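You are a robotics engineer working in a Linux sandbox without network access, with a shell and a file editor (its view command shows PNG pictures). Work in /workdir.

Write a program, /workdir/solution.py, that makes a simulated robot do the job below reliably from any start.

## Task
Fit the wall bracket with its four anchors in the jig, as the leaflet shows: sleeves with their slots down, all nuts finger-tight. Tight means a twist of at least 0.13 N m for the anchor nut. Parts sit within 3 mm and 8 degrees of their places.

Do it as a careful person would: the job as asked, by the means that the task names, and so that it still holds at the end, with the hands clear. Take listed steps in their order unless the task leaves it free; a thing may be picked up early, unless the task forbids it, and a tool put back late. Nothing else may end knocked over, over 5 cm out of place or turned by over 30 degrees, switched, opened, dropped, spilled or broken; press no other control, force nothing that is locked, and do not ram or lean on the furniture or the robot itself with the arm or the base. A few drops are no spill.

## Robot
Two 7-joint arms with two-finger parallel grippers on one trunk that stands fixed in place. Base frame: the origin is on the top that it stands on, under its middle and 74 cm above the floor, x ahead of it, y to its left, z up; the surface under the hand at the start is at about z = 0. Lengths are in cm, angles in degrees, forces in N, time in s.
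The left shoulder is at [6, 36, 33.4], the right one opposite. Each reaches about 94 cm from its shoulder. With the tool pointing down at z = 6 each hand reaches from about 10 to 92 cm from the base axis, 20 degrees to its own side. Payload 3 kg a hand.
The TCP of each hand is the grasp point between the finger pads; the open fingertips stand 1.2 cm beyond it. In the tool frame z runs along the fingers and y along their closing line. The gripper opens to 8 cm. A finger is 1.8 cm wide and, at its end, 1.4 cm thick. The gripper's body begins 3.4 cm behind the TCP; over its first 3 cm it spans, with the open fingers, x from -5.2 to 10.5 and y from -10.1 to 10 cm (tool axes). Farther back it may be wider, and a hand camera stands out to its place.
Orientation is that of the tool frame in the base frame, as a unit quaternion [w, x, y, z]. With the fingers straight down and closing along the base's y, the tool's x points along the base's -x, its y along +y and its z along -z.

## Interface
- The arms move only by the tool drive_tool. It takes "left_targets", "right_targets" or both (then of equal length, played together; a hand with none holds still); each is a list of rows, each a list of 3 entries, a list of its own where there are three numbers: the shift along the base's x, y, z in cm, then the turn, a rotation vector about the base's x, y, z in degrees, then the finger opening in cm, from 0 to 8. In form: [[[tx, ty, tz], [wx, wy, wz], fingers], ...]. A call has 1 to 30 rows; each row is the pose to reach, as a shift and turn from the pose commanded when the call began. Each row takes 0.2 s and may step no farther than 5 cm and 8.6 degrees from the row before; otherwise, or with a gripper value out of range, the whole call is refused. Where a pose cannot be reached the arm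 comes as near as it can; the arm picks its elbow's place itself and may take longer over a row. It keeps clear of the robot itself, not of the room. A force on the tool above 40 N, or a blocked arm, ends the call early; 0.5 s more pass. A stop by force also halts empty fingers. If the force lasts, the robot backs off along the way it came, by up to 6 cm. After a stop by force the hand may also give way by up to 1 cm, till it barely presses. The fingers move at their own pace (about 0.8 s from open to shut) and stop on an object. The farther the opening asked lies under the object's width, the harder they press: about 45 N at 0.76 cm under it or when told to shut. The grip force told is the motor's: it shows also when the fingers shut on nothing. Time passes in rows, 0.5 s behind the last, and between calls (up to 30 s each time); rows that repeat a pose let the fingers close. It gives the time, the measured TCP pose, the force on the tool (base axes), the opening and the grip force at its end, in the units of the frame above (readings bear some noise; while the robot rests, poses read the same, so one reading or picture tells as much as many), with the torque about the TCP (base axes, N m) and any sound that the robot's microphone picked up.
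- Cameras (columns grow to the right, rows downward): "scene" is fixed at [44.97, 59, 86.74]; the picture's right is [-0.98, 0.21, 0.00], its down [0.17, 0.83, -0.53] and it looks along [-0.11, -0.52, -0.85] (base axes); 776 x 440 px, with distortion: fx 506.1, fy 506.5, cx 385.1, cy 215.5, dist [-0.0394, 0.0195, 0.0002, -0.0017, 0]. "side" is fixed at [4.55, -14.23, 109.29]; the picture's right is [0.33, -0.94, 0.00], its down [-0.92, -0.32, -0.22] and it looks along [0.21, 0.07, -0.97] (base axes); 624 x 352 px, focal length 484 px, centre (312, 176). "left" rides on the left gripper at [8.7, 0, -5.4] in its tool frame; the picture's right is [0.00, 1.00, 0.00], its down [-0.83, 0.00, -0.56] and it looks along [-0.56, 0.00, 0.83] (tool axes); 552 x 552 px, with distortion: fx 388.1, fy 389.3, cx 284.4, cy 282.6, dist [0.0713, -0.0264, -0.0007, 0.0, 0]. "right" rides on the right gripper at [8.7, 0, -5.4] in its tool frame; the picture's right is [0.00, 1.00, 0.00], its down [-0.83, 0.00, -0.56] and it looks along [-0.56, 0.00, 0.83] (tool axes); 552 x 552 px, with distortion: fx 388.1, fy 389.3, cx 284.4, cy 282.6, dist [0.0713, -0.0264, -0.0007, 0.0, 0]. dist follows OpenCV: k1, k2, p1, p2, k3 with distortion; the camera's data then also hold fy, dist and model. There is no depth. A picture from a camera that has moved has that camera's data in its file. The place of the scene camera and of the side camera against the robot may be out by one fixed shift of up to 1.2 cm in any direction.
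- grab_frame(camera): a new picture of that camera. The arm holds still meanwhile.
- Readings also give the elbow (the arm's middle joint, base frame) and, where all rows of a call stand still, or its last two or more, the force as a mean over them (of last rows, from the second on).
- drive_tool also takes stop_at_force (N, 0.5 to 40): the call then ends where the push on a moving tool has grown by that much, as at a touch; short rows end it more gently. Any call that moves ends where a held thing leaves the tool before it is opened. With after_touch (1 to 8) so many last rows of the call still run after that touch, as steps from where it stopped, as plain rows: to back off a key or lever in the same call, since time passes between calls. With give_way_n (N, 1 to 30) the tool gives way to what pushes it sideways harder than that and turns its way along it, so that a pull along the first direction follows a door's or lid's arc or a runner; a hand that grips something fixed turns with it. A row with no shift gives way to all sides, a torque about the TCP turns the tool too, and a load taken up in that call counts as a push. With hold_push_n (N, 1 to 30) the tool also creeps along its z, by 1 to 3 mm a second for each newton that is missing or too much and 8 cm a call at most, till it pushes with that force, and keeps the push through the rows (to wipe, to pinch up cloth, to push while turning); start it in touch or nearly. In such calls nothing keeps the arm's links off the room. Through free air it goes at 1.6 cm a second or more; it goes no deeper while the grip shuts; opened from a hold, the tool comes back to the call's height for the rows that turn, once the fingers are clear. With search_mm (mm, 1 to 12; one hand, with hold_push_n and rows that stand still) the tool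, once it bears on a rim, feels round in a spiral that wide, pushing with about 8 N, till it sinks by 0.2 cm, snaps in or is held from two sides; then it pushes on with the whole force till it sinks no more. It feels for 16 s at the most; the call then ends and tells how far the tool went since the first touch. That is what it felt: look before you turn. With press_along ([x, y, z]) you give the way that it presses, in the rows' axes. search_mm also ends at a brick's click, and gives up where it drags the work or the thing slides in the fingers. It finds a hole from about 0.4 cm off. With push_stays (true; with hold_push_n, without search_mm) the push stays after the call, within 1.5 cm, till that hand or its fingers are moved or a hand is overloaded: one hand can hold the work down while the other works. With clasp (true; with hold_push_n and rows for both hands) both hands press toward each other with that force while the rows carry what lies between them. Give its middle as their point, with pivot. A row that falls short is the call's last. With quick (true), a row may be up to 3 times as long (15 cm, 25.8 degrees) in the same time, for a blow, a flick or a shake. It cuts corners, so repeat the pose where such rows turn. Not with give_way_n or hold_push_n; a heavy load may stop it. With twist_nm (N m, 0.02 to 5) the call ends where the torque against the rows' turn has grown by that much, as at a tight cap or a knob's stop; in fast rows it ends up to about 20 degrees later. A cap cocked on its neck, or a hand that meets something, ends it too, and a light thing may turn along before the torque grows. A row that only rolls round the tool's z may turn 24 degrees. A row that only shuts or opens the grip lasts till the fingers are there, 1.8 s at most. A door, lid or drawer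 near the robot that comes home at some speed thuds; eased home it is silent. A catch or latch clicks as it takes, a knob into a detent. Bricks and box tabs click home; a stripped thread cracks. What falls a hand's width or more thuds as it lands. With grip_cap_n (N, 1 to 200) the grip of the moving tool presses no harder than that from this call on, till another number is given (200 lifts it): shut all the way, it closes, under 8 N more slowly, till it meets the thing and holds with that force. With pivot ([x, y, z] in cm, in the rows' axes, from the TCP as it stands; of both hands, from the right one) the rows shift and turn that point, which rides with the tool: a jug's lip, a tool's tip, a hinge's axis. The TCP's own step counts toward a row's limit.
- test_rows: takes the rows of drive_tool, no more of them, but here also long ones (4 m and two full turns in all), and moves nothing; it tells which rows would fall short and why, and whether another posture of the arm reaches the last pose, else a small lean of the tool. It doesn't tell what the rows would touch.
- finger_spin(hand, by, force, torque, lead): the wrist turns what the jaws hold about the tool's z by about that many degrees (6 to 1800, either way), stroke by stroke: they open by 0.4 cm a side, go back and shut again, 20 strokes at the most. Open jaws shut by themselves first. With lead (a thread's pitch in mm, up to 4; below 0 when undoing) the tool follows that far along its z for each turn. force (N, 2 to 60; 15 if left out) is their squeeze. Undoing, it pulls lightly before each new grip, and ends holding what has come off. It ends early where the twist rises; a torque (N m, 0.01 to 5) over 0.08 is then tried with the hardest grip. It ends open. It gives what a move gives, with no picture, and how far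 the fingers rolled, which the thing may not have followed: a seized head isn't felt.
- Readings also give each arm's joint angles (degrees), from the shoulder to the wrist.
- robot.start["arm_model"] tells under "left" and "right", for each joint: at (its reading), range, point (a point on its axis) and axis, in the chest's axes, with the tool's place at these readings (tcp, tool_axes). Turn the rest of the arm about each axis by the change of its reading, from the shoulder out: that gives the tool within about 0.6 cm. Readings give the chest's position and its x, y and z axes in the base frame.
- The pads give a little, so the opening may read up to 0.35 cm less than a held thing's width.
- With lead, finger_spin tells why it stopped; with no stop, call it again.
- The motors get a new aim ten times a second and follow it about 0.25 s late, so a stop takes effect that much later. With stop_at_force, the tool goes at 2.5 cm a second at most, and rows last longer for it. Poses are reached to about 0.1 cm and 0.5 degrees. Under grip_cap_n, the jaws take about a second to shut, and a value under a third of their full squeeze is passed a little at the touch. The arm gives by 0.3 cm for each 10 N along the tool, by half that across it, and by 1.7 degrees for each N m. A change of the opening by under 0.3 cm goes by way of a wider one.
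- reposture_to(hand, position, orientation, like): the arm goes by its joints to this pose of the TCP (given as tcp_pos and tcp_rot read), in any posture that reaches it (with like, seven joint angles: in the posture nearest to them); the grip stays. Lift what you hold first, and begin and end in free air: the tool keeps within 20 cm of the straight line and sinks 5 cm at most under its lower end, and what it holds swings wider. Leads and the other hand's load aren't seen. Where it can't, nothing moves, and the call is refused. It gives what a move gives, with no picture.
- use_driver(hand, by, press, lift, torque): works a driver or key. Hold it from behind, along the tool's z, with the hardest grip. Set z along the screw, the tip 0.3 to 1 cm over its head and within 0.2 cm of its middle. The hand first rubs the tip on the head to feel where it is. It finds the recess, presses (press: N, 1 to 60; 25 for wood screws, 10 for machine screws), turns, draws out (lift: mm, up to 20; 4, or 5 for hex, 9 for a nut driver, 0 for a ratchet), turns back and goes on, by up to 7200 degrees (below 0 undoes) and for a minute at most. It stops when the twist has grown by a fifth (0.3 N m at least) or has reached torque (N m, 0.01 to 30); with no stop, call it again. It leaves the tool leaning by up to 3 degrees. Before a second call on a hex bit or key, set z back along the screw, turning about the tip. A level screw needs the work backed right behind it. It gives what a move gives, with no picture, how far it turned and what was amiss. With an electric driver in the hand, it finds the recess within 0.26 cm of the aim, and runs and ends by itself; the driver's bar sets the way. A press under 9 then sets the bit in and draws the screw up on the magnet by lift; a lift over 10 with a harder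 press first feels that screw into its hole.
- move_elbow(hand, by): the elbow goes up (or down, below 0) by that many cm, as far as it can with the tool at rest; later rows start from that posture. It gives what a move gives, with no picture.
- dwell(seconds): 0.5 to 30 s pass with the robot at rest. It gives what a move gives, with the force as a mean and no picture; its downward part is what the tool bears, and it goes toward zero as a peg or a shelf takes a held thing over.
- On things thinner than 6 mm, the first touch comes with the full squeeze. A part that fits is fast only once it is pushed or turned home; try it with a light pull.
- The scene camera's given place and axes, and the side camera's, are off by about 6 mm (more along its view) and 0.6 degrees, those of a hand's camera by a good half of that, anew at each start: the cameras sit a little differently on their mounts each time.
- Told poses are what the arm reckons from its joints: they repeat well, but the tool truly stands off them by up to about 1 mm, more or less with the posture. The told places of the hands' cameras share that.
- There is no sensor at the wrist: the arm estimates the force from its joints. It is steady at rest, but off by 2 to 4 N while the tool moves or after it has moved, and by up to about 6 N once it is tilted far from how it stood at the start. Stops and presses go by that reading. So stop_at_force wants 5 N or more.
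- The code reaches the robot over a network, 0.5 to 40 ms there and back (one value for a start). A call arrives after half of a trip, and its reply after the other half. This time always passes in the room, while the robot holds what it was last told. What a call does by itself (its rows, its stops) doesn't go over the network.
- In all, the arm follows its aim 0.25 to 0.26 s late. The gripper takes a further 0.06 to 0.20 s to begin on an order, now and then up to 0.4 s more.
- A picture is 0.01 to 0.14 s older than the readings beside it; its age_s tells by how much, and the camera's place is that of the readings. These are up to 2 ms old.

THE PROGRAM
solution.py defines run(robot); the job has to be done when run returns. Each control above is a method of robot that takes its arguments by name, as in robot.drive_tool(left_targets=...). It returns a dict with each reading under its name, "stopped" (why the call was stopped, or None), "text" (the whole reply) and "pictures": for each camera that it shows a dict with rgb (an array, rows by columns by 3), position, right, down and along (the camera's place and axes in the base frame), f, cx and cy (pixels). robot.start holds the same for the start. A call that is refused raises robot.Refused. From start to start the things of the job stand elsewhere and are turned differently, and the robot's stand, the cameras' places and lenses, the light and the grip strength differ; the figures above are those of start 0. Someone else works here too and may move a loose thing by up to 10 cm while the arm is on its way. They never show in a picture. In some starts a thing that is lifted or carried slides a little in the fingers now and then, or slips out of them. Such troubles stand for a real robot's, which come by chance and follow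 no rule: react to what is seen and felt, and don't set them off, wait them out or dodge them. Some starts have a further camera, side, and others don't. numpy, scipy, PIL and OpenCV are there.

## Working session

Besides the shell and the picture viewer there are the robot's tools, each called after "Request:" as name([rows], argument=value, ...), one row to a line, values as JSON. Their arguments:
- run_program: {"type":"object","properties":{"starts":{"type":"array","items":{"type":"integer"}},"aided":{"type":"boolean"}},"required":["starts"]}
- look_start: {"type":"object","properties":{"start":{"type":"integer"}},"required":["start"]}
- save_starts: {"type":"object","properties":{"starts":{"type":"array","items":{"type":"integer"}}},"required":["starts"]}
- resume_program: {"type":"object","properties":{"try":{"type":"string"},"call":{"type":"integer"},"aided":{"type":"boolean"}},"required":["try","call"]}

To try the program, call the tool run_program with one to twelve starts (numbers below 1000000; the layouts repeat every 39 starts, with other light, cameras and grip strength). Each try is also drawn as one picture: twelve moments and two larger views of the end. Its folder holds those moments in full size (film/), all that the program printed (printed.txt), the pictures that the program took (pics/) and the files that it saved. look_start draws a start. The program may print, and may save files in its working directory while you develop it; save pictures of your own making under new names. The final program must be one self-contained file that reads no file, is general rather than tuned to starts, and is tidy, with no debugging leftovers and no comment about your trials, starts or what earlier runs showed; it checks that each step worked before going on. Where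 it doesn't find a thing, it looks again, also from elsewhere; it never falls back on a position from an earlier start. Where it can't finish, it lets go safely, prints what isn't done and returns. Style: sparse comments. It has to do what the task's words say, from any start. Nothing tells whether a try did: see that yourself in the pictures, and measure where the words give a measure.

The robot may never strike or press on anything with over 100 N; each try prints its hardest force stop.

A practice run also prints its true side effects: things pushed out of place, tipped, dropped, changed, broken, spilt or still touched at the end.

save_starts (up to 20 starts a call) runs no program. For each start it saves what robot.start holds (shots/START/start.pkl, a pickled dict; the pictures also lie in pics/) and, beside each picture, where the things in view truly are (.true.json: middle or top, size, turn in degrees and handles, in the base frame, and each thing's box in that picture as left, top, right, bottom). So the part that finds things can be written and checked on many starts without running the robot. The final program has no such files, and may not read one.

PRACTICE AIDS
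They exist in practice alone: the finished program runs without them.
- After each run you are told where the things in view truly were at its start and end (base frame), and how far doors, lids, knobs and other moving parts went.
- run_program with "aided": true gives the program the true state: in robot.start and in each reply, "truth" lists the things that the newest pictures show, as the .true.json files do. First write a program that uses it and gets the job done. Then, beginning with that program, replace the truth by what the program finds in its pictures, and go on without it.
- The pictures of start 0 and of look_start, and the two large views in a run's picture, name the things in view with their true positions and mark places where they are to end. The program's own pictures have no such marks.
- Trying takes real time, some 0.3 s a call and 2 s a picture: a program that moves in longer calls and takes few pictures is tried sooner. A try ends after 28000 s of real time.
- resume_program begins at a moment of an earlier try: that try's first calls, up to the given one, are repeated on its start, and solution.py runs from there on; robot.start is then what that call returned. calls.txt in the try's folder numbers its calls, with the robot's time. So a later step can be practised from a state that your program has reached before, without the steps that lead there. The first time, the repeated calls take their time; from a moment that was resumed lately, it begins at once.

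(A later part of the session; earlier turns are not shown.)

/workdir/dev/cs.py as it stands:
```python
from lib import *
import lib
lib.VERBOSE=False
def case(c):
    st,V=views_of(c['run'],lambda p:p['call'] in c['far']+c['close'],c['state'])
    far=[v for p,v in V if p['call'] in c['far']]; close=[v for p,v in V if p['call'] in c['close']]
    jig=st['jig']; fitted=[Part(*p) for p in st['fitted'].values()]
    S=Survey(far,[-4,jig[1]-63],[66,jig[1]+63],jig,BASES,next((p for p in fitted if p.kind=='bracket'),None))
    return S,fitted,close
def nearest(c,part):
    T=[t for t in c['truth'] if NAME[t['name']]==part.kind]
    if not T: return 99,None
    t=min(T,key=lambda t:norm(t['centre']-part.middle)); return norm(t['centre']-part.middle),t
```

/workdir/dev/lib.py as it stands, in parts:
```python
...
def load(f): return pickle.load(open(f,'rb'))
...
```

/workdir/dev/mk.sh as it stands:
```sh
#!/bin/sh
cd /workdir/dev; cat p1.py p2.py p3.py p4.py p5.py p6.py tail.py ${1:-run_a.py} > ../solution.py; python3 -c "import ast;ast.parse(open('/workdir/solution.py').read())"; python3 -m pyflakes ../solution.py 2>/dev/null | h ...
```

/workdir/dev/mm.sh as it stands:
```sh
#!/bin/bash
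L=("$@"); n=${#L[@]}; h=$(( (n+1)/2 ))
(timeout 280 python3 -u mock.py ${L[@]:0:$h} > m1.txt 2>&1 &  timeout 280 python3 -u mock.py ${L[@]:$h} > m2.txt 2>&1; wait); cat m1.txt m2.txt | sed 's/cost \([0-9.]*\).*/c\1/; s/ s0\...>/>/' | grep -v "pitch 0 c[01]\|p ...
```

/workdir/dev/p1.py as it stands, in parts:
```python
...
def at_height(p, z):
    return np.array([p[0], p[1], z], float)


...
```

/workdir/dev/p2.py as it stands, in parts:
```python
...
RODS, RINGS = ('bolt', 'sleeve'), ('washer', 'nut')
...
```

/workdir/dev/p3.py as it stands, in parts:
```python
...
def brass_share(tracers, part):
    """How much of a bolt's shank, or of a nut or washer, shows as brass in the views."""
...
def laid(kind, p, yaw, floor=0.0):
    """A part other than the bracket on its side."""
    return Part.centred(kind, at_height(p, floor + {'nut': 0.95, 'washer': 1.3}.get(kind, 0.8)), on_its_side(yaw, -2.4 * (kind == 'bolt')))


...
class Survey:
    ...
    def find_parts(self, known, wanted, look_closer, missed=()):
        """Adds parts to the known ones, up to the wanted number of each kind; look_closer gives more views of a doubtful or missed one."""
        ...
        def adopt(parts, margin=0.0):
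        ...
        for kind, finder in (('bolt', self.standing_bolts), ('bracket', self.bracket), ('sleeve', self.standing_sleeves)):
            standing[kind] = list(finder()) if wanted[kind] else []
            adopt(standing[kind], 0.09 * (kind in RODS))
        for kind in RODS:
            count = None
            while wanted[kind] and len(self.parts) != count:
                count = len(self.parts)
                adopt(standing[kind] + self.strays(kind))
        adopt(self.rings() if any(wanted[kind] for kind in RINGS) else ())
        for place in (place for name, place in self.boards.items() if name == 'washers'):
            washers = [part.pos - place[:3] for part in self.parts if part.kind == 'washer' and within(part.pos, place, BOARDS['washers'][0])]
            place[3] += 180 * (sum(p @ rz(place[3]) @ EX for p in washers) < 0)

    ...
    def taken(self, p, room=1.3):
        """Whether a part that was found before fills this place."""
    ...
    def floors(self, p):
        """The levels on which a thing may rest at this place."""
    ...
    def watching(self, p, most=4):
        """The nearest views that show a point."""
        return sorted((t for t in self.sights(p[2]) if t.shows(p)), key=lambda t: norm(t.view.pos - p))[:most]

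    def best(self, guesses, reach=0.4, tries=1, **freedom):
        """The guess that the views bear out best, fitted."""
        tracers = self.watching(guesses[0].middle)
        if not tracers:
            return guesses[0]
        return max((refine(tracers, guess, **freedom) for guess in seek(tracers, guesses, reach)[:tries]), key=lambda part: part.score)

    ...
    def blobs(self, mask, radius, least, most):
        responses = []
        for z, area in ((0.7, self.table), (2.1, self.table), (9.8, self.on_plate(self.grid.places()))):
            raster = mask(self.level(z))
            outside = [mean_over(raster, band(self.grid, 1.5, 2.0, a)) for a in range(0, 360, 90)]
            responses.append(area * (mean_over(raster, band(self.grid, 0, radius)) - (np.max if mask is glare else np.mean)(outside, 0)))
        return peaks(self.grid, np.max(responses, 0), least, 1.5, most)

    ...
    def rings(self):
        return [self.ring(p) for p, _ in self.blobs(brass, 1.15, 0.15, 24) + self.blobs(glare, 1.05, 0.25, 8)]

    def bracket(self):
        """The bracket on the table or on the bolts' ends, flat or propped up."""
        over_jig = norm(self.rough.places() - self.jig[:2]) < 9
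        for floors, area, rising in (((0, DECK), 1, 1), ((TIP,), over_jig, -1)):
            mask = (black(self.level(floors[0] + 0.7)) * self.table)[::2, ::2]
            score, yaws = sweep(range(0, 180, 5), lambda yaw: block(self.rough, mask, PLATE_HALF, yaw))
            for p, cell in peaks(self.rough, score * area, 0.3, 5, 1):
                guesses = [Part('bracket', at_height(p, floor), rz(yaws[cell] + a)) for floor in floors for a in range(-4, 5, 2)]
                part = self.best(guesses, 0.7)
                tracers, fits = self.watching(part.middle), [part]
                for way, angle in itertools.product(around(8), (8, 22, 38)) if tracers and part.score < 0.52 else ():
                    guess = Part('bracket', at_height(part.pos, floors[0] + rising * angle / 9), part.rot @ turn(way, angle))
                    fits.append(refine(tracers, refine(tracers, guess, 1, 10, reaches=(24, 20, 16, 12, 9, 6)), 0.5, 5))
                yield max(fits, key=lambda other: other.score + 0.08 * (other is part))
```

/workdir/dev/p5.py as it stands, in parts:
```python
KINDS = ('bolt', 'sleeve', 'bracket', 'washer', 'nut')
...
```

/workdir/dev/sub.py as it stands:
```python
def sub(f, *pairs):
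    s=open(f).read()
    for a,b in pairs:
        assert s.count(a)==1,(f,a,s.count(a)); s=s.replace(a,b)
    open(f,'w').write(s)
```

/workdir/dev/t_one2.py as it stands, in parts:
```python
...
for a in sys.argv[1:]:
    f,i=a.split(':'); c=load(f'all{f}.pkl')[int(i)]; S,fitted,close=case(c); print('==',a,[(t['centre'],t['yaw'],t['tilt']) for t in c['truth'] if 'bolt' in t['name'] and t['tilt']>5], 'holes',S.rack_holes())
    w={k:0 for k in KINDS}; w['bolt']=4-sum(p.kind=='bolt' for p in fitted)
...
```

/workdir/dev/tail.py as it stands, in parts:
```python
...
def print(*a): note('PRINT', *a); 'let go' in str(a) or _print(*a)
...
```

```bash
cd /workdir/dev; python3 - <<'E'
from sub import sub
sub('p3.py',("""        adopt(self.rings() if any(wanted[kind] for kind in RINGS) else ())
""","""        adopt(self.rings() if any(wanted[kind] for kind in RINGS) else ())
        adopt(self.edgewise() if wanted['washer'] else (), -0.04)
"""),
("""    def bracket(self):
        \"\"\"The bracket on the table""","""    def edgewise(self):
        \"\"\"Washers that stand on their edge, and so show only a sliver from above.\"\"\"
        places = [p for p, _ in self.blobs(brass, 0.5, 0.25, 40) if not any(self.taken(at_height(p, z), 2) for z in (1, 3, 10))]
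        parts = [self.best([laid('washer', p, yaw, self.floors(p)[-1]) for yaw in range(0, 180, 12)], 0.6) for p in places[:8]]
        return [part for part in parts if brass_share(self.watching(part.middle), part) > 0.5]

    def bracket(self):
        \"\"\"The bracket on the table"""))
E
./mk.sh
cat > t_edge2.py <<'E'
from cs import *
import sys
for a in sys.argv[1:]:
    f,i=a.split(':'); c=load(f'all{f}.pkl')[int(i)]; S,fitted,close=case(c)
    w={k:(1 if k=='bracket' else 4)-sum(p.kind==k for p in fitted) for k in KINDS}
    S.find_parts(fitted,w,lambda p:[])
    t0=time.time(); print(a,w,[p for p in S.parts if p.kind=='washer' and p.tilt>20],'| extra',S.edgewise(),'%.1fs'%(time.time()-t0),flush=True)
E
(python3 t_edge2.py 29:58 29:59 29:60 29:61 29:62 29:63 > a.txt 2>&1 & python3 t_edge2.py 29:51 29:57 29:48 29:64 29:100 29:101 > b.txt 2>&1; wait); cat a.txt b.txt
```

```text
29:58 {'bolt': 0, 'sleeve': 0, 'bracket': 0, 'washer': 0, 'nut': 0} [<washer [ 30.48 -19.93   1.37] y140 t89 s0.49>] | extra [] 0.2s
29:59 {'bolt': 0, 'sleeve': 0, 'bracket': 0, 'washer': 0, 'nut': 0} [<washer [ 30.32 -20.04   1.43] y141 t89 s0.54>] | extra [] 0.2s
29:60 {'bolt': 0, 'sleeve': 0, 'bracket': 0, 'washer': 0, 'nut': 0} [<washer [ 30.37 -19.93   1.21] y140 t90 s0.54>] | extra [] 0.2s
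29:61 {'bolt': 0, 'sleeve': 0, 'bracket': 0, 'washer': 0, 'nut': 0} [<washer [ 30.41 -19.92   1.32] y140 t90 s0.51>] | extra [] 0.3s
29:62 {'bolt': 0, 'sleeve': 0, 'bracket': 0, 'washer': 0, 'nut': 0} [<washer [ 30.45 -19.89   1.43] y140 t89 s0.48>] | extra [] 0.2s
29:63 {'bolt': 0, 'sleeve': 0, 'bracket': 0, 'washer': 0, 'nut': 0} [<washer [ 30.46 -19.91   1.35] y141 t88 s0.49>] | extra [] 0.2s
29:51 {'bolt': 0, 'sleeve': 0, 'bracket': 0, 'washer': 0, 'nut': 0} [] | extra [] 0.5s
29:57 {'bolt': 0, 'sleeve': 0, 'bracket': 0, 'washer': 0, 'nut': 0} [] | extra [] 0.2s
29:48 {'bolt': 0, 'sleeve': 0, 'bracket': 0, 'washer': 0, 'nut': 0} [] | extra [] 0.2s
29:64 {'bolt': 0, 'sleeve': 0, 'bracket': 0, 'washer': 0, 'nut': 0} [] | extra [] 0.2s
29:100 {'bolt': 0, 'sleeve': 0, 'bracket': 0, 'washer': 0, 'nut': 0} [] | extra [] 0.2s
29:101 {'bolt': 0, 'sleeve': 0, 'bracket': 0, 'washer': 0, 'nut': 0} [] | extra [] 0.2s
```

```bash
cd /workdir/dev; ./mk.sh; R=1 G="ok\|FAIL\|Error\|MOCK\|Trying" ./mm.sh 0 5 11 17 23 30 | uniq -c; cat mkr.sh run_r.py tail.py
```

```text
      1 0 ok sim 731 calls 473 swings 41 cpu 10
      1 5 ok sim 806 calls 520 swings 63 cpu 19
      1 11 ok sim 812 calls 529 swings 62 cpu 16
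      1 17 ok sim 730 calls 477 swings 45 cpu 9
      1 23 ok sim 746 calls 482 swings 51 cpu 7
      1 30 ok sim 782 calls 519 swings 55 cpu 33
#!/bin/sh
# usage: mkr.sh try state [runfile]
cd /workdir/dev; sed "s/TRY/$1/; s/STATE/$2/" ${3:-run_r.py} > /tmp/run_r.py; ./mk.sh /tmp/run_r.py
def run(robot):
    d = pickle.load(open('/workdir/runs/TRY/record.pkl', 'rb'))['states'][STATE][1]
    start = dict(d['readings']); start.update({k: v for k, v in robot.start.items() if k.startswith(HANDS)}); robot.start = start
    job = _S['job'] = Job(Spy(robot)); restore(job, d); _S['calls'] = d['calls']
    try:
        job.assemble(job.next_step)
    except Exception:
        note(traceback.format_exc()); _print(traceback.format_exc()[-300:])
    checkpoint(job, 'end')
    job.leave()
    print('Not done: ' + '; '.join(job.undone()) if job.undone() else 'done')


import pickle, time, traceback, os
np.set_printoptions(precision=2, suppress=True, linewidth=250)
_log = open('log.txt', 'w'); _t0 = time.time(); _S = {'pics': [], 'calls': 0, 'clock': 0}
def note(*a): _log.write(' '.join(map(str, a)) + '\n'); _log.flush()
_print = print
def print(*a): note('PRINT', *a); 'let go' in str(a) or _print(*a)
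Part.__repr__ = lambda s: '<%s %s y%.0f t%.0f s%.2f>' % (s.kind, s.middle, s.yaw, s.tilt, s.score)
def remarks(r):
    x = [l[:150] for l in r['text'].split('\n') if not l.startswith(('left_', 'right_', 'chest', 'clock', 'left joints', 'right joints', 'taken'))]
    return '#%d %.0fs %s' % (_S['calls'], time.time() - _t0, x or '')
class Spy:
    def __init__(s, robot): s.robot = robot; s.start = robot.start; s.Refused = robot.Refused
    def __getattr__(s, name):
        def call(**kw):
            _S['calls'] += 1
            try: r = getattr(s.robot, name)(**kw)
            except s.robot.Refused as e: note('  REFUSED', name, e); raise
            _S['clock'] = r.get('clock', _S['clock'])
            if name == 'grab_frame':
                job = _S['job']; arm = job.arm; pic = {k: v for k, v in r['pictures'][kw['camera']].items() if k != 'rgb'}
                _S['pics'].append(dict(call=_S['calls'], pic=pic, hand=kw['camera'], tcp=np.array(r.get(arm.hand + '_tcp_pos', arm.pose()[0])), gap=arm.read('finger_gap'), truth=r.get('truth'), held=arm.held and (arm.held.kind, arm.held.pos, arm.held.rot), by=[f.name for f in traceback.extract_stack()[-8:-3]]))
                if r.get('truth') and job.site.jig is not None:
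                    T = [t for t in r['truth'] if 'block' not in t['name'] and 'jig' not in t['name'] and (norm(np.array(t['centre'][:2]) - arm.pose()[0][:2]) < 4.5 or 'bracket' in t['name'] and t['centre'][2] > 9) and 'survey' not in _S['pics'][-1]['by']]
                    if T: note('    TRUTH', *['%s %s y%d t%d' % (t['name'].split()[-1], t['centre'], t['yaw'], t['tilt']) for t in T])
            return r
        return call
def dump(job):
    P = lambda p: (p.kind, p.pos, p.rot, p.score)
    site = job.site
    return dict(jig=site.jig, leaflet=site.leaflet, boards=dict(site.boards), loose=[P(p) for p in site.loose], fitted={k: P(p) for k, p in site.fitted.items()}, lean=site.lean.copy(),
                arms=[dict(offset=a.mount.offset, gain=a.mount.gain, jig=a.jig, held=a.held and P(a.held), width=a.width, cap=a.cap, opening=a.opening, parked=a.parked) for a in job.arms],
                arm=job.arms.index(job.arm), surveys=job.surveys, readings={k: v for k, v in job.arm.readings.items() if k not in ('pictures', 'truth')}, calls=_S['calls'], clock=_S['clock'], way_out=job.way_out, tightened=dict(job.tightened))
def restore(job, d):
    site = job.site; site.jig, site.leaflet, site.lean = d['jig'], d['leaflet'], d['lean']; site.boards.update(d['boards'])
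    site.loose = [Part(*p) for p in d['loose']]; site.fitted = {k: Part(*p) for k, p in d['fitted'].items()}
    for a, e in zip(job.arms, d['arms']):
        a.mount.offset, a.mount.gain, a.jig, a.held, a.width, a.opening, a.parked = e['offset'], e['gain'], e['jig'], e['held'] and Part(*e['held']), e['width'], e['opening'], e['parked']
    for a, e in zip(job.arms, d['arms']): a.cap = e.get('cap', 200)
    job.tightened = d.get('tightened', {})
    job.arm, job.surveys, job.way_out = job.arms[d['arm']], d['surveys'], d['way_out']
def checkpoint(job, *tag):
    _S.setdefault('states', []).append((tag, dump(job))); note('CHECKPOINT', len(_S['states']) - 1, *tag, 'call', _S['calls'], 'clock', _S['clock'])
    save()
def save(): pickle.dump({k: v for k, v in _S.items() if k != 'job'}, open('record.pkl', 'wb'))
_advance = Job.advance
def _adv(self, kind):
    checkpoint(self, 'advance', kind); t = time.process_time(); _advance(self, kind); note('cpu', round(time.process_time() - t, 1))
Job.advance = _adv
```

```bash
cd /workdir/dev; sed -n 460,700p p6.py; cat p7.py; sed -n 255,308p p4.py
```

```text
        arm.move(at_height(p, arm.pose()[0][2]), R)
        arm.settle(entry + 0.45 * UP, R, arm.held.pos)
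        here, R = arm.pose()
        beyond = {'bolt': 0.7, 'bracket': 0.5, 'nut': 0.3}.get(kind, 0.0)
        free = arm.follow([(point, R) for point in steps(here, at_height(here, p[2] - beyond), [entry[2], p[2], p[2] - beyond])], stop_at_force=7)
        short = arm.pose()[0][2] - p[2]
        note('  lowered', kind, corner, 'short', round(short, 2), 'off', (arm.pose()[0] - p)[:2])
        if free and beyond > 0.4 and short < 0.15 - beyond:
            return False
        return short < {'sleeve': entry[2] - p[2] - 2.5, 'washer': 0.15}.get(kind, 0.33)

    def install(self, corner):
        """Puts the held part in its place."""
        arm, kind = self.arm, self.arm.held.kind
        for aside in AIMS:
            if self.lower(corner, aside) and (kind != 'nut' or self.start_nut()):
                break
            self.withdraw()
        else:
            raise Trouble(f'a {kind} did not go into its place')
        checkpoint(self, kind, corner)
        self.site.fitted[kind, corner] = self.site.seat(kind, corner)
        if kind == 'nut':
            self.run_down(at_height(arm.held.carried(*arm.pose()).pos, TIP + arm.jig[2] - 0.2))
        self.release()
        self.confirm(kind, corner)

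    # Nuts

    def start_nut(self):
        """Turns the held nut on the bolt's end; tells whether the thread took it."""
        arm = self.arm
        p, angle = arm.pose()[0], min(290, arm.roll_left(arm.joints(), -1) - 15)
        arm.roll(-angle, arm.held.carried(*arm.pose()).pos, -LEAD * angle / 360 * UP)
        note('  started', angle, 'sank', round(p[2] - arm.pose()[0][2], 3), 'of', round(LEAD * angle / 360, 3))
        return p[2] - arm.pose()[0][2] > 0.5 * LEAD * angle / 360

    def squeeze_nut(self, force):
        gap = self.arm.shut(force)
        if not 1.7 < gap < 2.3:
            raise Trouble('a nut is no longer on its bolt')
        return gap

    def run_down(self, foot):
        """Spins the nut whose foot is at this place down, with so light a grip that the fingers ride over it in the end."""
        arm, lowest_start, force = self.arm, SEAT['nut'] + self.arm.jig[2] + 0.1, SPIN_GRIP
        for _ in range(16):
            arm.let_go(NUT_GAP)
            p, back = arm.pose()[0], np.clip((arm.roll_left(arm.joints(), 1) - 15) // 60 * 60, 0, 300)
            arm.roll(back, p, at_height(foot, max(foot[2], lowest_start) + NUT_HOLD) - p)
            gap = self.squeeze_nut(force)
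            if gap > PRIED:
                arm.let_go(NUT_GAP)
                arm.roll(-30, arm.pose()[0])
                gap = self.squeeze_nut(force)
            # The stroke ends with the fingers on the corners of a nut that stands still.
            angle = np.clip((arm.roll_left(arm.joints(), -1) - 45) // 60 * 60 + 30, 30, 270)
            sink = LEAD * angle / 360 * UP
            followed = arm.roll(-angle, arm.pose()[0], -sink) and arm.read('finger_gap') < max(PRIED, gap + 0.05)
            note('  stroke', back, angle, followed, foot, arm.read('finger_gap'), arm.read('grasp_force'), arm.read('ft_force'))
            if followed and foot[2] > lowest_start - 0.45:
                foot = foot - sink
            elif foot[2] < lowest_start + 0.4:
                return
            else:
                force = TIGHTENING_GRIPS[0]
        raise Trouble('a nut does not come down')

    def tighten(self, corner, force):
        """Turns a nut on until its corners pry the fingers apart against this squeeze."""
        checkpoint(self, 'tighten', corner, force)
        for near in (False, True):
            nut = self.site.fitted['nut', corner]
            arm, q, p, R = self.planner.nut_grip(nut)
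            self.use(arm)
            arm.opening = NUT_GAP
            self.travel(q, at_height(p, self.site.height(R, NUT_GAP)), R)
            if not near:
                self.confirm('nut', corner)
        arm.settle(p + 1.3 * UP, R)
        if not arm.descend(p[2], 0.3) and arm.pose()[0][2] > p[2] + 0.3:
            raise Trouble('the fingers met something on the way to a nut')
        gaps = [self.squeeze_nut(force)]
        for k in range(8):
            arm.roll(-12, arm.pose()[0], step=4)
            gaps.append(arm.read('finger_gap'))
            note('  tight', corner, force, k, arm.read('finger_gap'), arm.read('grasp_force'), arm.read('wrist_torque'))
            if gaps[-1] > max(PRIED, min(gaps) + 0.06):
                self.tightened[corner] = force
                break
        else:
            self.run_down(nut.pos)
        arm.let_go(NUT_GAP)
        self.withdraw()

    # The order of the work

    def move_away(self, parts, limit=LAST_RESORT):
        """Moves one of the parts to a free place; tells whether the hand could get at any."""
        grip = self.planner.best_grip(parts, lambda grip: self.planner.deposit(grip.arm, grip.held, grip.p, grip.part), limit=limit)
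        if grip and self.pick(grip):
            self.set_aside()
        return grip is not None

    def blockers(self, part, movable):
        """Those of the movable parts that keep the hand from a part."""
        grip = self.planner.best_grip([part], scenery=[other for other in self.site.parts() if other not in movable])
        if grip is None:
            return []
        path = samples(grip.route)
        turns = np.tile(grip.R, (len(path), 1, 1))
        return [other for other in movable if other is not part and hand_room(solid(other), path, turns, grip.gap).min() <= 0]

    def free(self, parts, bolts=False, depth=2):
        """Moves one of the parts, or else something that keeps the hand from them; standing bolts stay unless bolts is set."""
        if self.move_away(parts):
            return True
        movable = [part for part in self.site.loose if bolts or part.kind != 'bolt' or part.lying]
        for part in parts if depth else ():
            self.planner.shunned.append(part.middle)
            if self.free(self.blockers(part, movable), bolts, depth - 1):
                return True
            self.planner.shunned.pop()
        return False

    def open_up(self, parts):
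        """Counts a fitted part as loose again that shuts one of the parts in; tells whether there is any."""
        site = self.site
        for part in (part for part in parts if part.pos[2] < SEAT['bracket']):
            blockers = self.blockers(part, site.parts())
            stack = [place for place, other in site.fitted.items() if other in blockers]
            for _ in range(2):
                stack += [upper for lower in stack for upper in site.covers(*lower)]
            if stack and all(kind != 'nut' for kind, _ in stack):
                site.loose.append(site.fitted.pop(next(place for place in stack if not site.covers(*place))))
                return True
        return False

    def in_the_way(self):
        """The loose parts that the growing assembly would shut in."""
        site, out = self.site, []
        for part in site.loose:
            if (part.kind != 'bolt' or part.lying or site.on_jig(part)) and not getattr(part, 'cleared', False):
                near = norm(part.middle[:2] - site.jig[:2]) < 24
                limit = LAST_RESORT if part.kind in ('bolt', 'washer') else 2.2
                if site.on_jig(part) or (near and not self.planner.best_grip([part], scenery=site.assembly(part.kind), limit=limit)):
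                    out.append(part)
                else:
                    part.cleared = True
        return out

    def advance(self, kind):
        """One more part of the kind goes into the jig, or something is moved to that end."""
        site, planner = self.site, self.planner
        corner, blocking = site.vacant(kind)[0], self.in_the_way()
        if self.free(blocking):
            return
        parts = [part for part in site.loose if part.kind == kind]
        if not parts:
            raise Trouble(f'a {kind} was not found')
        lost = [part for part in blocking if site.on_jig(part) or not planner.best_grip([part], scenery=site.assembly(part.kind))]
        if self.free(lost, bolts=True) or self.move_away(lost, np.inf) or self.open_up(lost):
            return
        if any(site.on_jig(part) for part in blocking):
            raise Trouble('no hand can get at a part that lies on the jig')
        for part in blocking:
            part.cleared = True
        grip = planner.best_grip(parts, lambda grip: planner.insertion(grip.arm, grip.held, corner, grip.part), exact=True)
        if grip is None:
            if not (self.free(parts, bolts=True) or self.move_away(parts, np.inf)):
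                planner.barred.clear()
                raise Trouble(f'no hand can get at a {kind}')
        elif self.pick(grip):
            self.install(corner)

    def empty_hand(self):
        arm = self.arm
        if arm.held is None and arm.opening < 0.5:
            arm.fingers(max(arm.read('finger_gap'), arm.width) + 1.0)
        if self.surveys:
            self.withdraw()
        if arm.held is not None:
            self.set_aside()

    def recover(self):
        """Gets the hand out and empty, and takes stock."""
        self.empty_hand()
        self.survey(self.inspect() if self.site.fitted else ())

    def next_step(self):
        """Does the next piece of the work; tells whether there was any."""
        if self.site.due():
            self.advance(self.site.due())
            return True
        for force, corner in itertools.product(TIGHTENING_GRIPS, CROSSWISE):
            if self.tightened.get(corner, 0) < force:
                self.tighten(corner, force)
                return True
        self.inspect()
        return len(self.tightened) < 4

    def assemble(self, step=None):
        troubles, step = 0, step or self.survey
        for _ in range(140):
            try:
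                if step() is False:
                    return
                step = self.next_step
            except self.setbacks as trouble:
                troubles, step = troubles + 1, self.recover
                if troubles > 20:
                    raise
                print('Trying again:', trouble)
        raise Trouble('the work makes no headway')

    def undone(self):
        missing = [f'{len(self.site.vacant(kind))} x {kind} not fitted' for kind in KINDS if self.site.vacant(kind)]
        slack = sum(self.tightened.get(corner, 0) < TIGHTENING_GRIPS[-1] for corner in range(4))
        askew = not missing and norm(self.site.lean.mean(0)) > 0.3
        return missing + [f'{slack} x nut not tightened'] * (slack > 0) + ['the bracket stands askew'] * bool(askew)

    def put_down(self):
        """Lowers whatever is still held straight down until it rests, and lets go."""
        if self.arm.held is not None:
            self.arm.descend(0.0, 0.4, 6)
            self.release()

    def leave(self):
        """Empties the hand and takes it clear of the work."""
        for step in (self.empty_hand, self.put_down, self.park):
            try:
                step()
            except self.setbacks as trouble:
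                print('While clearing the hands:', trouble)


def run(robot):
    job = Job(robot)
    try:
        job.prepare()
        job.assemble()
    except Exception as error:
        print('Giving up:', error)
    job.leave()
    print('Not done: ' + '; '.join(job.undone()) if job.undone() else 'The bracket is fitted and its nuts are tight.')
    def descend(self, z, step=0.15, force=7.0):
        """Goes straight down to the height z unless it touches something first."""
        p, R = self.pose()
        return p[2] <= z or self.move(at_height(p, z), R, step=step, stop_at_force=force)

    def roll(self, angle, axis, shift=np.zeros(3), step=24.0):
        """Turns the tool about an upright axis while it shifts; tells whether it got to the end without a stop."""
        lever = self.pose()[0] - axis
        shares = np.linspace(0, 1, max(1, int(np.ceil(abs(angle) / step))) + 1)[1:]
        rows = [(rz(angle * k) @ lever - lever + shift * k, angle * k * UP) for k in shares]
        return not self.drive(rows + rows[-1:], quick=True)['stopped']

    def fingers(self, opening, **options):
        self.opening = float(np.clip(opening, 0, 8))
        self.drive([(np.zeros(3), np.zeros(3))], **options)
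        return self.read('finger_gap')

    def shut(self, force=FULL_GRIP):
        options, self.cap = {} if force == self.cap else {'grip_cap_n': force}, force
        return self.fingers(0, **options)

    def let_go(self, opening):
        self.held = None
        self.fingers(opening)

    def can_follow(self, poses):
        p0, R0 = self.pose()
        rows = [[list(map(float, p - p0)), list(map(float, rotvec(R @ R0.T))), self.opening] for p, R in poses]
        text = self.robot.test_rows(**{self.hand + '_targets': rows})['text']
        note('  test', text)
        return 'fall short' not in text

    def reposture(self, q, p=None, R=None):
        """Goes by the joints; tells whether the robot found a way."""
        if p is None:
            p, R = (value[0] for value in self.kin.forward(q)[:2])
        try:
            reply = self.call('reposture_to', hand=self.hand, position=list(map(float, p)), like=list(map(float, q)),
                              orientation=list(map(float, np.roll(Rotation.from_matrix(R).as_quat(), 1))))
        except self.robot.Refused:
            return False
        if reply['stopped']:
            raise Trouble('the arm met something')
        return True

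    def raise_elbow(self):
        try:
            self.call('move_elbow', hand=self.hand, by=15.0)
        except self.robot.Refused:
            pass

    def look(self):
        picture = self.call('grab_frame', camera=self.hand)['pictures'][self.hand]
        return View(picture, self.pose()[0], self.read('finger_gap'), self.mount)
```

```bash
cd /workdir; sed -n 195,254p dev/p4.py; head -5 runs/027_start624/calls.txt | cut -c1-250; grep -h reposture runs/02[3-9]*/calls.txt | grep -i "stop\|block\|short" | cut -c1-200 | head; grep -l "met something" runs/02*/printed.txt
```

```text
            slack = np.minimum(q[k] - self.kin.low, self.kin.high - q[k]).min(1)
            strain = np.clip(1 - slack / 15, 0, 1) + np.clip(1 - body[k] / 1.5, 0, 1) + np.clip(1.3 - q[k, 3] / 60, 0, 1)
            strain += np.clip(np.abs(q[k, 2]) / 20 - 1, 0, 2)
            cost[k] = np.where(room > 0, 2 * np.clip(1 - room / 1.2, 0, 1) ** 2 + strain, np.inf)
        return q, cost

    def call(self, name, **arguments):
        reply = getattr(self.robot, name)(**arguments)
        self.readings.update({key: value for key, value in reply.items() if key.startswith(HANDS)})
        note('  call', self.hand, name, reply.get('clock'), self.pose()[0], self.read('finger_gap'), self.read('grasp_force'), self.read('ft_force'), self.joints(), remarks(reply))
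        if self.held is not None and self.read('finger_gap') < self.width - 0.45:
            kind, self.held = self.held.kind, None
            raise Trouble(f'a {kind} slipped out of the fingers')
        return reply

    def drive(self, rows, **options):
        rows = [[[float(v) for v in shift], [float(v) for v in turned], float(self.opening)] for shift, turned in rows]
        return self.call('drive_tool', **{self.hand + '_targets': rows}, **options)

    def rows(self, poses, step):
        """Rows from where the tool is, each with the number of the pose that it leads to."""
        here, turned = self.pose()
        p0, R0, out = here, turned, []
        for index, (p, R) in enumerate(poses):
            w = rotvec(R @ R0.T)
            n = max(1, int(np.ceil(max(norm(p - p0) / step, norm(w) / 8.0))))
            out += [((p0 + (p - p0) * k / n - here, rotvec(turn(w, k / n) @ R0 @ turned.T)), index + (k == n)) for k in range(1, n + 1)]
            p0, R0 = p, R
        return out

    def follow(self, poses, step=4.5, rest=0, **options):
        """Drives through the poses; tells whether it got to the end without a stop."""
        for _ in range(8):
            rows = self.rows(poses, step)
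            batch = [row for row, _ in rows[:21]]
            reply = self.drive(batch + batch[-1:] * rest * (len(rows) <= 21), **options)
            if reply['stopped'] and not options:
                raise Trouble('the arm met something')
            if reply['stopped']:
                return False
            if len(rows) <= 21:
                break
            poses = poses[rows[20][1]:]
        if not self.is_at(*poses[-1]):
            raise Unreached('a pose was out of reach')
        return True

    def move(self, p, R=None, **how):
        return self.follow([(np.array(p, float), self.pose()[1] if R is None else R)], **how)

    def settle(self, p, R, point=np.zeros(3)):
        """Brings a point of the tool closely to where it is at the pose p, R."""
        self.move(p, R, rest=1)
        for _ in range(3):
            here, turned = self.pose()
            miss = p + R @ point - here - turned @ point
            if norm(miss[:2]) < 0.035 and norm(rotvec(R @ turned.T)) < 0.6:
                break
            self.move(p, R, rest=1) if norm(rotvec(R @ turned.T)) > 0.6 else self.move(here + miss, rest=1)

1 1.0 s drive_tool
2 1.9 s drive_tool
3 3.5 s reposture_to
4 6.5 s reposture_to
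5 8.1 s reposture_to
runs/020_start331/printed.txt
runs/020_start346/printed.txt
runs/023_start402/printed.txt
runs/024_start445/printed.txt
runs/024_start448/printed.txt
runs/025_start519/printed.txt
runs/026_start553/printed.txt
runs/027_start626/printed.txt
runs/029_start673/printed.txt
runs/029_start687/printed.txt
```

```bash
cd /workdir; grep -h "STOP\|stopped" runs/02[4-9]*/log.txt | grep -i "repost" | cut -c1-220 | head -20; grep -n "CHECKPOINT" runs/029_start684/log.txt | tail -8; python3 - <<'E'
import json,glob
print(glob.glob('/workdir/runs/029_start684/*')[:12])
E
```

```text
  call left reposture_to 757.6 [29.26 13.47 25.  ] 0.0 22.6 [2.6, -0.2, 1.0] [ 50.2 -13.9   8.2 147.1 -24.   79.4 -30.6] #487 1035s ['heard: thud', 'stopped (left hand): the held thing left the tool; the commanded pose i
  call right reposture_to 1841.6 [35.4  -6.89 20.52] 0.0 22.8 [-0.7, 0.1, 0.8] [ 39.6 -11.    5.3 152.1   1.4  38.9  -1.4] #1264 2024s ['head pan, tilt: [4.7, 68.6]', 'heard: thud', 'stopped (right hand): the held thing 
  call left reposture_to 849.7 [40.32 12.15 22.02] 0.0 22.8 [1.4, 1.0, 2.5] [ 33.4 -12.1   1.5 150.6  -0.2  41.8  45.1] #562 1181s ['head pan, tilt: [27.3, 59.1]', 'heard: thud, thud', 'stopped (left hand): the held thin
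  call right reposture_to 892.9 [29.8  14.91 22.08] 0.0 25.6 [-1.2, -1.6, -0.9] [ 61.   10.1   4.1 123.4  -1.3  45.9 -37.2] #576 1226s ['head pan, tilt: [-4.6, 65.9]', 'heard: thud', 'stopped (right hand): the held thing
  call right reposture_to 659.2 [ 39.04 -34.62  24.89] 0.0 29.6 [0.3, 1.7, 0.9] [ -2.3 -21.8   8.  152.1  -4.5  66.4 -18.8] #416 952s ['heard: thud', 'stopped (right hand): the held thing left the tool; the commanded pos
  call right reposture_to 1030.0 [33.82 22.34 21.8 ] 0.0 30.0 [0.4, 0.4, -0.2] [ 64.7  23.9  -0.2 102.8  -0.1  54.   16.3] #668 1467s ['heard: thud', 'stopped (right hand): the held thing left the tool; the commanded pos
  call left reposture_to 1416.5 [49.97 27.94 21.72] 1.51 37.7 [-0.1, 2.0, 1.4] [  6.9  -7.6   3.5 146.7   0.9  39.3 -31.2] #925 1943s ['stops so far: 1, the hardest at 44 N', 'stopped (left hand): the force on the tool p
  call left reposture_to 1593.5 [ 35.72 -14.86  21.2 ] 0.0 27.4 [2.1, 0.8, 0.8] [ 58.9  15.    0.8 117.7  -0.2  46.7 -37.5] #1019 2040s ['head pan, tilt: [-5.2, 62.1]', 'heard: thud', 'stopped (left hand): the held thing
1288:CHECKPOINT 36 washer 2 call 848 clock 1262.9
1297:CHECKPOINT 37 advance washer call 851 clock 1265.4
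1353:CHECKPOINT 38 advance washer call 891 clock 1312.2
1408:CHECKPOINT 39 advance washer call 930 clock 1366.1
1463:CHECKPOINT 40 advance washer call 969 clock 1418.6
1518:CHECKPOINT 41 advance washer call 1008 clock 1471.7
1573:CHECKPOINT 42 advance washer call 1047 clock 1523.6
1576:CHECKPOINT 43 end call 1047 clock 1523.6
['/workdir/runs/029_start684/log.txt', '/workdir/runs/029_start684/film', '/workdir/runs/029_start684/calls.txt', '/workdir/runs/029_start684/solution.py', '/workdir/runs/029_start684/record.pkl', '/workdir/runs/029_start684/printed.txt', '/workdir/runs/029_start684/pics', '/workdir/runs/029_start684/film.png']
```

```bash
cd /workdir/dev; ./mkr.sh 029_start684 37; tail -12 ../solution.py | head -4
```

```text
Job.advance = _adv
def run(robot):
    d = pickle.load(open('/workdir/runs/029_start684/record.pkl', 'rb'))['states'][37][1]
    start = dict(d['readings']); start.update({k: v for k, v in robot.start.items() if k.startswith(HANDS)}); robot.start = start
```

Request:
resume_program(try="029_start684", call=851, aided=true)

```text
start 684: the program ran to its end; ended at 3818 s after 1727 calls; force stops 1, the hardest at 40 N; side effects: none; picture: runs/030_start684/film.png
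truly, at the start (base frame, cm): wall bracket middle [41.7, -33.8, 2.3], turned 117.0 degrees; anchor bolt middle [19.7, 25.3, 5.9], turned -115.0 degrees; slotted sleeve middle [27.5, 5.7, 4.2], turned -56.0 degrees; anchor washer middle [22.9, -16.1, 2.1], turned -74.0 degrees; anchor bolt middle [17.3, 20.9, 5.9], turned -98.0 degrees; slotted sleeve middle [30.9, -5.3, 4.2], turned 114.0 degrees; anchor washer middle [24.3, -20.9, 2.1], turned -74.0 degrees; anchor bolt middle [14.8, 16.6, 5.9], turned -131.0 degrees; slotted sleeve middle [41.3, 15.2, 3.0], turned 26.0 degrees; anchor washer middle [25.7, -25.7, 2.1], turned -74.0 degrees; anchor bolt middle [12.4, 12.2, 5.9], turned -86.0 degrees; slotted sleeve middle [46.5, 9.0, 3.0], turned 87.0 degrees; anchor washer middle [27.1, -30.5, 2.1], turned -74.0 degrees; anchor nut middle [47.8, -2.9, 0.5], turned -138.0 degrees; anchor nut middle [16.9, 0.8, 0.5], turned -171.0 degrees; anchor nut middle [34.4, -1.0, 1.7], turned -121.0 degrees
truly, at the end (base frame, cm): wall bracket middle [32.0, -2.0, 11.1], turned 90.0 degrees; anchor bolt middle [28.8, 3.2, 5.9], turned -154.0 degrees; slotted sleeve middle [28.8, -7.1, 4.2], turned -102.0 degrees; anchor washer middle [35.3, -7.1, 9.3], turned -52.0 degrees; anchor bolt middle [35.2, 3.2, 5.9], turned -155.0 degrees; slotted sleeve middle [28.8, 3.2, 5.8], turned 94.0 degrees; anchor washer middle [28.8, -6.0, 9.3], turned 30.0 degrees; anchor bolt middle [38.9, -60.9, 0.7], turned -160.0 degrees; slotted sleeve middle [35.3, -7.2, 5.8], turned -36.0 degrees; anchor washer middle [35.2, 3.2, 9.3], turned -74.0 degrees; anchor bolt middle [35.2, -7.2, 5.9], turned -94.0 degrees; slotted sleeve middle [35.3, 3.2, 5.8], turned 120.0 degrees; anchor washer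 middle [28.8, 3.3, 9.3], turned -32.0 degrees; anchor nut middle [28.8, 3.2, 10.0], turned -74.0 degrees; anchor nut middle [35.2, -7.2, 10.0], turned 36.0 degrees; anchor nut middle [35.2, 3.2, 10.0], turned 44.0 degrees
Trying again: a washer was not found
Trying again: a nut is no longer on its bolt
Trying again: a nut is no longer on its bolt
Trying again: a nut is no longer on its bolt
Trying again: a nut is no longer on its bolt
Trying again: a washer slipped out of the fingers
Trying again: a nut is no longer on its bolt
Trying again: a nut was not found
Trying again: a nut was not found
Trying again: a nut was not found
Trying again: the fingers met something on the way to a nut
Trying again: a nut was not found
Trying again: a nut was not found
Trying again: the fingers met something on the way to a nut
Trying again: the fingers met something on the way to a nut
Trying again: a nut was not found
Trying again: the fingers met something on the way to a nut
Trying again: a nut was not found
Trying again: the fingers met something on the way to a nut
Trying again: a nut was not found
.process_time(); _advance(self, kind); note('cpu', round(time.process_time() - t, 1))
                                                                ~~~~~~~~^^^^^^^^^^^^
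  File "solution.py", line 2363, in advance
    raise Trouble(f'a {kind} was not found')
<run_path>.Trouble: a nut was not found

Not done: 1 x nut not fitted; 4 x nut not tightened
```

```bash
cd /workdir; grep -n "CHECKPOINT\|PRINT\|^pick\|set aside\|seated? bolt" runs/030_start684/log.txt | cut -c1-170 | head -70; grep -n "CHECKPOINT\|PRINT" runs/029_start684/log.txt | cut -c1-120 | head -50
```

```text
1:CHECKPOINT 0 advance washer call 851 clock 0
2:PRINT Trying again: a washer was not found
55:CHECKPOINT 1 advance washer call 890 clock 1312.0
56:pick left <washer [ 30.84 -15.3    0.13] y0 t0 s0.76> yaw -256 pitch 0 cost 3.08 [  64.17   16.35   -0.    122.74    0.     40.91 -191.84]
90:CHECKPOINT 2 washer 3 call 913 clock 1353.1
99:CHECKPOINT 3 advance nut call 916 clock 1355.6
100:pick left <nut [ 46.05 -11.96   0.47] y31 t0 s0.73> yaw 1 pitch 0 cost 0.62 [ 50.15  24.23  -0.   110.25   0.    45.52  50.68]
135:CHECKPOINT 4 nut 0 call 938 clock 1386.2
184:CHECKPOINT 5 advance nut call 973 clock 1456.4
185:pick left <nut [16.96  0.75  0.4 ] y15 t0 s0.80> yaw -135 pitch 0 cost 1.1 [ 72.74 -13.34   0.   161.29  -0.    32.04 -62.39]
217:CHECKPOINT 6 nut 1 call 992 clock 1485.5
271:CHECKPOINT 7 advance nut call 1031 clock 1562.3
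272:pick left <nut [47.91 -2.89  0.51] y43 t0 s0.74> yaw 13 pitch 0 cost 1.85 [ 42.87  16.59  -0.   122.37   0.    41.04  55.98]
306:CHECKPOINT 8 nut 2 call 1053 clock 1592.7
355:CHECKPOINT 9 advance nut call 1088 clock 1663.7
356:pick right <nut [ 21.43 -43.32   0.44] y30 t0 s0.76> yaw -60 pitch 40 cost 3.2 [-22.54 -13.35 -22.31 158.39   6.59  72.53  13.6 ]
380:set aside nut [ 32.01 -52.15   1.84] pitch 41
387:CHECKPOINT 10 advance nut call 1108 clock 1698.1
388:pick right <nut [ 32.03 -52.01   0.5 ] y0 t0 s0.00> yaw -90 pitch 0 cost 0.8 [-31.83  -9.63  -0.11 157.55  -0.04  32.07  57.96]
423:CHECKPOINT 11 nut 3 call 1130 clock 1729.3
427:PRINT Trying again: a nut is no longer on its bolt
482:CHECKPOINT 12 tighten 0 14 call 1174 clock 1784.7
500:CHECKPOINT 13 tighten 3 14 call 1186 clock 1802.3
551:CHECKPOINT 14 tighten 3 14 call 1220 clock 1857.9
607:CHECKPOINT 15 tighten 3 14 call 1258 clock 1921.7
666:CHECKPOINT 16 tighten 3 14 call 1299 clock 1990.3
727:CHECKPOINT 17 tighten 3 14 call 1342 clock 2059.3
788:CHECKPOINT 18 tighten 3 14 call 1385 clock 2126.9
868:CHECKPOINT 19 tighten 3 14 call 1430 clock 2202.1
912:CHECKPOINT 20 tighten 3 14 call 1460 clock 2242.0
952:PRINT Trying again: a nut is no longer on its bolt
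1008:CHECKPOINT 21 advance washer call 1528 clock 2327.2
1009:pick left <nut [31.39 -6.51  9.62] y7 t0 s0.76> yaw -133 pitch 20 cost 5.83 [ 63.6    9.21   1.08 131.5  -24.76  49.81 -50.12]
1033:set aside nut [45.53  9.73  1.99] pitch 19
1040:CHECKPOINT 22 advance washer call 1548 clock 2367.7
1041:pick left <washer [ 31.7  -21.87   0.08] y0 t0 s0.77> yaw -128 pitch 0 cost 1.3 [ 66.06  25.52  -0.   108.21   0.    46.27 -61.94]
1071:CHECKPOINT 23 washer 3 call 1568 clock 2391.7
1080:CHECKPOINT 24 advance nut call 1571 clock 2394.6
1081:pick left <nut [46.07  9.92  0.5 ] y-11 t0 s0.00> yaw -11 pitch 0 cost 0.48 [ 33.06   3.48   0.   141.39  -0.    35.13  22.28]
1091:CHECKPOINT 25 advance nut call 1577 clock 2399.9
1092:pick left <nut [46.25  9.92  0.5 ] y2 t0 s0.76> yaw 2 pitch 0 cost 0.36 [ 32.94   3.69   0.   141.1   -0.    35.21  35.05]
1125:CHECKPOINT 26 nut 3 call 1597 clock 2424.3
1129:PRINT Trying again: a nut is no longer on its bolt
1184:CHECKPOINT 27 tighten 3 14 call 1641 clock 2479.4
1225:PRINT Trying again: a nut is no longer on its bolt
1281:CHECKPOINT 28 advance washer call 1709 clock 2576.8
1282:pick left <washer [30.53 -7.73  9.28] y0 t0 s0.83> yaw -184 pitch 45 cost 11.88 [ 66.58   5.97   1.76 141.32 -79.08  40.64 -48.57]
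1303:set aside washer [ 32.36 -20.18   1.88] pitch 47
1309:PRINT Trying again: a washer slipped out of the fingers
1361:CHECKPOINT 29 advance washer call 1769 clock 2657.6
1362:pick left <washer [ 32.06 -19.97   0.17] y0 t0 s0.78> yaw -48 pitch 0 cost 1.82 [ 65.04  23.16  -0.   112.03   0.    44.81  17.04]
1394:CHECKPOINT 30 washer 3 call 1791 clock 2693.9
1403:CHECKPOINT 31 advance nut call 1794 clock 2696.2
1404:pick left <nut [13.6  -8.91  0.4 ] y33 t0 s0.80> yaw -237 pitch 0 cost 0.32 [  80.41    0.12   -0.    145.63   -0.     34.25 -156.29]
1447:CHECKPOINT 32 nut 3 call 1820 clock 2732.9
1451:PRINT Trying again: a nut is no longer on its bolt
1506:CHECKPOINT 33 advance washer call 1863 clock 2787.1
1507:pick left <washer [28.89 -5.74 10.22] y51 t46 s0.51> yaw -124 pitch 32 cost 43.61 [ 65.71  11.81   3.93 127.78 -29.23  63.67 -36.05]
1529:set aside washer [ 32.15 -20.12   1.92] pitch 45
1538:CHECKPOINT 34 advance washer call 1885 clock 2828.9
1539:pick left <washer [ 32.05 -20.04   0.12] y145 t0 s0.00> yaw -48 pitch 0 cost 1.39 [ 65.08  23.25  -0.   111.89   0.    44.87  17.08]
1569:CHECKPOINT 35 washer 3 call 1905 clock 2852.3
1578:CHECKPOINT 36 advance nut call 1908 clock 2854.6
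1579:PRINT Trying again: a nut was not found
1645:CHECKPOINT 37 advance nut call 1954 clock 2917.1
1646:PRINT Trying again: a nut was not found
1711:CHECKPOINT 38 advance nut call 1999 clock 2977.6
1712:PRINT Trying again: a nut was not found
1788:CHECKPOINT 39 advance nut call 2050 clock 3049.9
1789:pick right <nut [ 37.55 -57.82   0.91] y11 t92 s0.45> yaw 11 pitch 45 cost 0.41 [-30.75   8.98   7.22 133.37 -24.75  78.75 -19.68]
75:CHECKPOINT 0 advance bolt call 71 clock 113.0
104:CHECKPOINT 1 advance bolt call 89 clock 147.3
133:CHECKPOINT 2 advance bolt call 107 clock 168.6
166:CHECKPOINT 3 advance bolt call 127 clock 195.4
191:PRINT Trying again: let go
226:CHECKPOINT 4 advance bolt call 177 clock 263.0
259:CHECKPOINT 5 bolt 0 call 200 clock 311.2
267:CHECKPOINT 6 advance bolt call 203 clock 313.7
290:PRINT Trying again: let go
357:CHECKPOINT 7 advance bolt call 263 clock 403.6
390:CHECKPOINT 8 advance bolt call 284 clock 457.0
423:CHECKPOINT 9 bolt 1 call 303 clock 487.5
431:CHECKPOINT 10 advance bolt call 306 clock 489.9
462:CHECKPOINT 11 bolt 2 call 326 clock 518.5
471:CHECKPOINT 12 advance bolt call 329 clock 521.3
503:CHECKPOINT 13 advance bolt call 350 clock 558.2
524:PRINT Trying again: let go
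576:CHECKPOINT 14 advance bolt call 402 clock 625.2
597:PRINT Trying again: a bolt slipped out of the fingers
670:CHECKPOINT 15 advance bolt call 465 clock 738.7
699:CHECKPOINT 16 advance bolt call 483 clock 777.2
731:CHECKPOINT 17 bolt 3 call 503 clock 804.9
740:CHECKPOINT 18 advance sleeve call 506 clock 807.4
761:PRINT Trying again: let go
814:CHECKPOINT 19 advance sleeve call 558 clock 873.2
844:CHECKPOINT 20 sleeve 0 call 576 clock 905.9
853:CHECKPOINT 21 advance sleeve call 579 clock 908.2
881:CHECKPOINT 22 sleeve 1 call 596 clock 931.0
890:CHECKPOINT 23 advance sleeve call 599 clock 933.3
921:CHECKPOINT 24 sleeve 2 call 619 clock 958.0
929:CHECKPOINT 25 advance sleeve call 622 clock 960.4
961:CHECKPOINT 26 sleeve 3 call 643 clock 986.6
969:CHECKPOINT 27 advance bracket call 646 clock 989.0
1000:CHECKPOINT 28 bracket 0 call 667 clock 1017.8
1011:CHECKPOINT 29 advance washer call 670 clock 1020.6
1033:PRINT Trying again: let go
1087:CHECKPOINT 30 advance washer call 723 clock 1090.0
1133:CHECKPOINT 31 washer 0 call 752 clock 1135.6
1142:CHECKPOINT 32 advance washer call 755 clock 1138.1
1165:PRINT Trying again: let go
1219:CHECKPOINT 33 advance washer call 809 clock 1202.2
1249:CHECKPOINT 34 washer 1 call 827 clock 1239.0
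1258:CHECKPOINT 35 advance washer call 830 clock 1241.5
1288:CHECKPOINT 36 washer 2 call 848 clock 1262.9
1297:CHECKPOINT 37 advance washer call 851 clock 1265.4
1298:PRINT Trying again: a washer was not found
1353:CHECKPOINT 38 advance washer call 891 clock 1312.2
1354:PRINT Trying again: a washer was not found
1408:CHECKPOINT 39 advance washer call 930 clock 1366.1
1409:PRINT Trying again: a washer was not found
```

```bash
cd /workdir; cp dev/bak27/solution.py solution.py; cmp solution.py runs/027_start624/solution.py && echo "identical to run 027"; python3 -m pyflakes solution.py; grep -n "note(\|checkpoint\|open(\|pickle\|truth" solution.py; wc -l solution.py; echo "--- original try, after bolt 3 and later"; sed -n '731,740p;961,969p' runs/029_start684/log.txt | grep "TRUTH\|seated\|tip 3" | cut -c1-220; echo "--- resumed try, first truth of bolts"; python3 - <<'E'
import pickle
for r,lo in (('029_start684',852),('030_start684',852)):
    P=[p for p in pickle.load(open(f'/workdir/runs/{r}/record.pkl','rb'))['pics'] if lo<=p['call']<=892 and p['truth']]
    print(r,sorted({(t['name'].split()[-1],*[round(v) for v in t['centre']]) for p in P for t in p['truth'] if 'bolt' in t['name'] or 'washer' in t['name']}))
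E
```

```text
identical to run 027
2399 solution.py
--- original try, after bolt 3 and later
    TRUTH bolt [28.8, -7.2, 5.9] y30 t0
  tip 3 [0.06 0.02 9.4 ] 0.83
  seated? bolt 3 [ 0.03  0.02 -0.02] 0.8 0.1 0.0
    TRUTH sleeve [28.7, -7.2, 5.8] y-101 t0 bolt [28.8, -7.2, 5.9] y30 t0
  tip 3 [-0.01  0.03  9.4 ] 0.64
  seated? sleeve 3 [-0.08  0.01  0.09] 0.47 0.2 -0.1
--- resumed try, first truth of bolts
029_start684 [('bolt', 29, -7, 6), ('bolt', 29, 3, 6), ('bolt', 35, -7, 6), ('bolt', 35, 3, 6), ('washer', 29, 3, 9), ('washer', 30, -20, 1), ('washer', 35, -7, 9), ('washer', 35, 3, 9)]
030_start684 [('bolt', 29, 3, 6), ('bolt', 35, -7, 6), ('bolt', 35, 3, 6), ('bolt', 38, -61, 1), ('washer', 29, 3, 9), ('washer', 31, -15, 0), ('washer', 35, -7, 9), ('washer', 35, 3, 9)]
python3.13: No module named pyflakes
```

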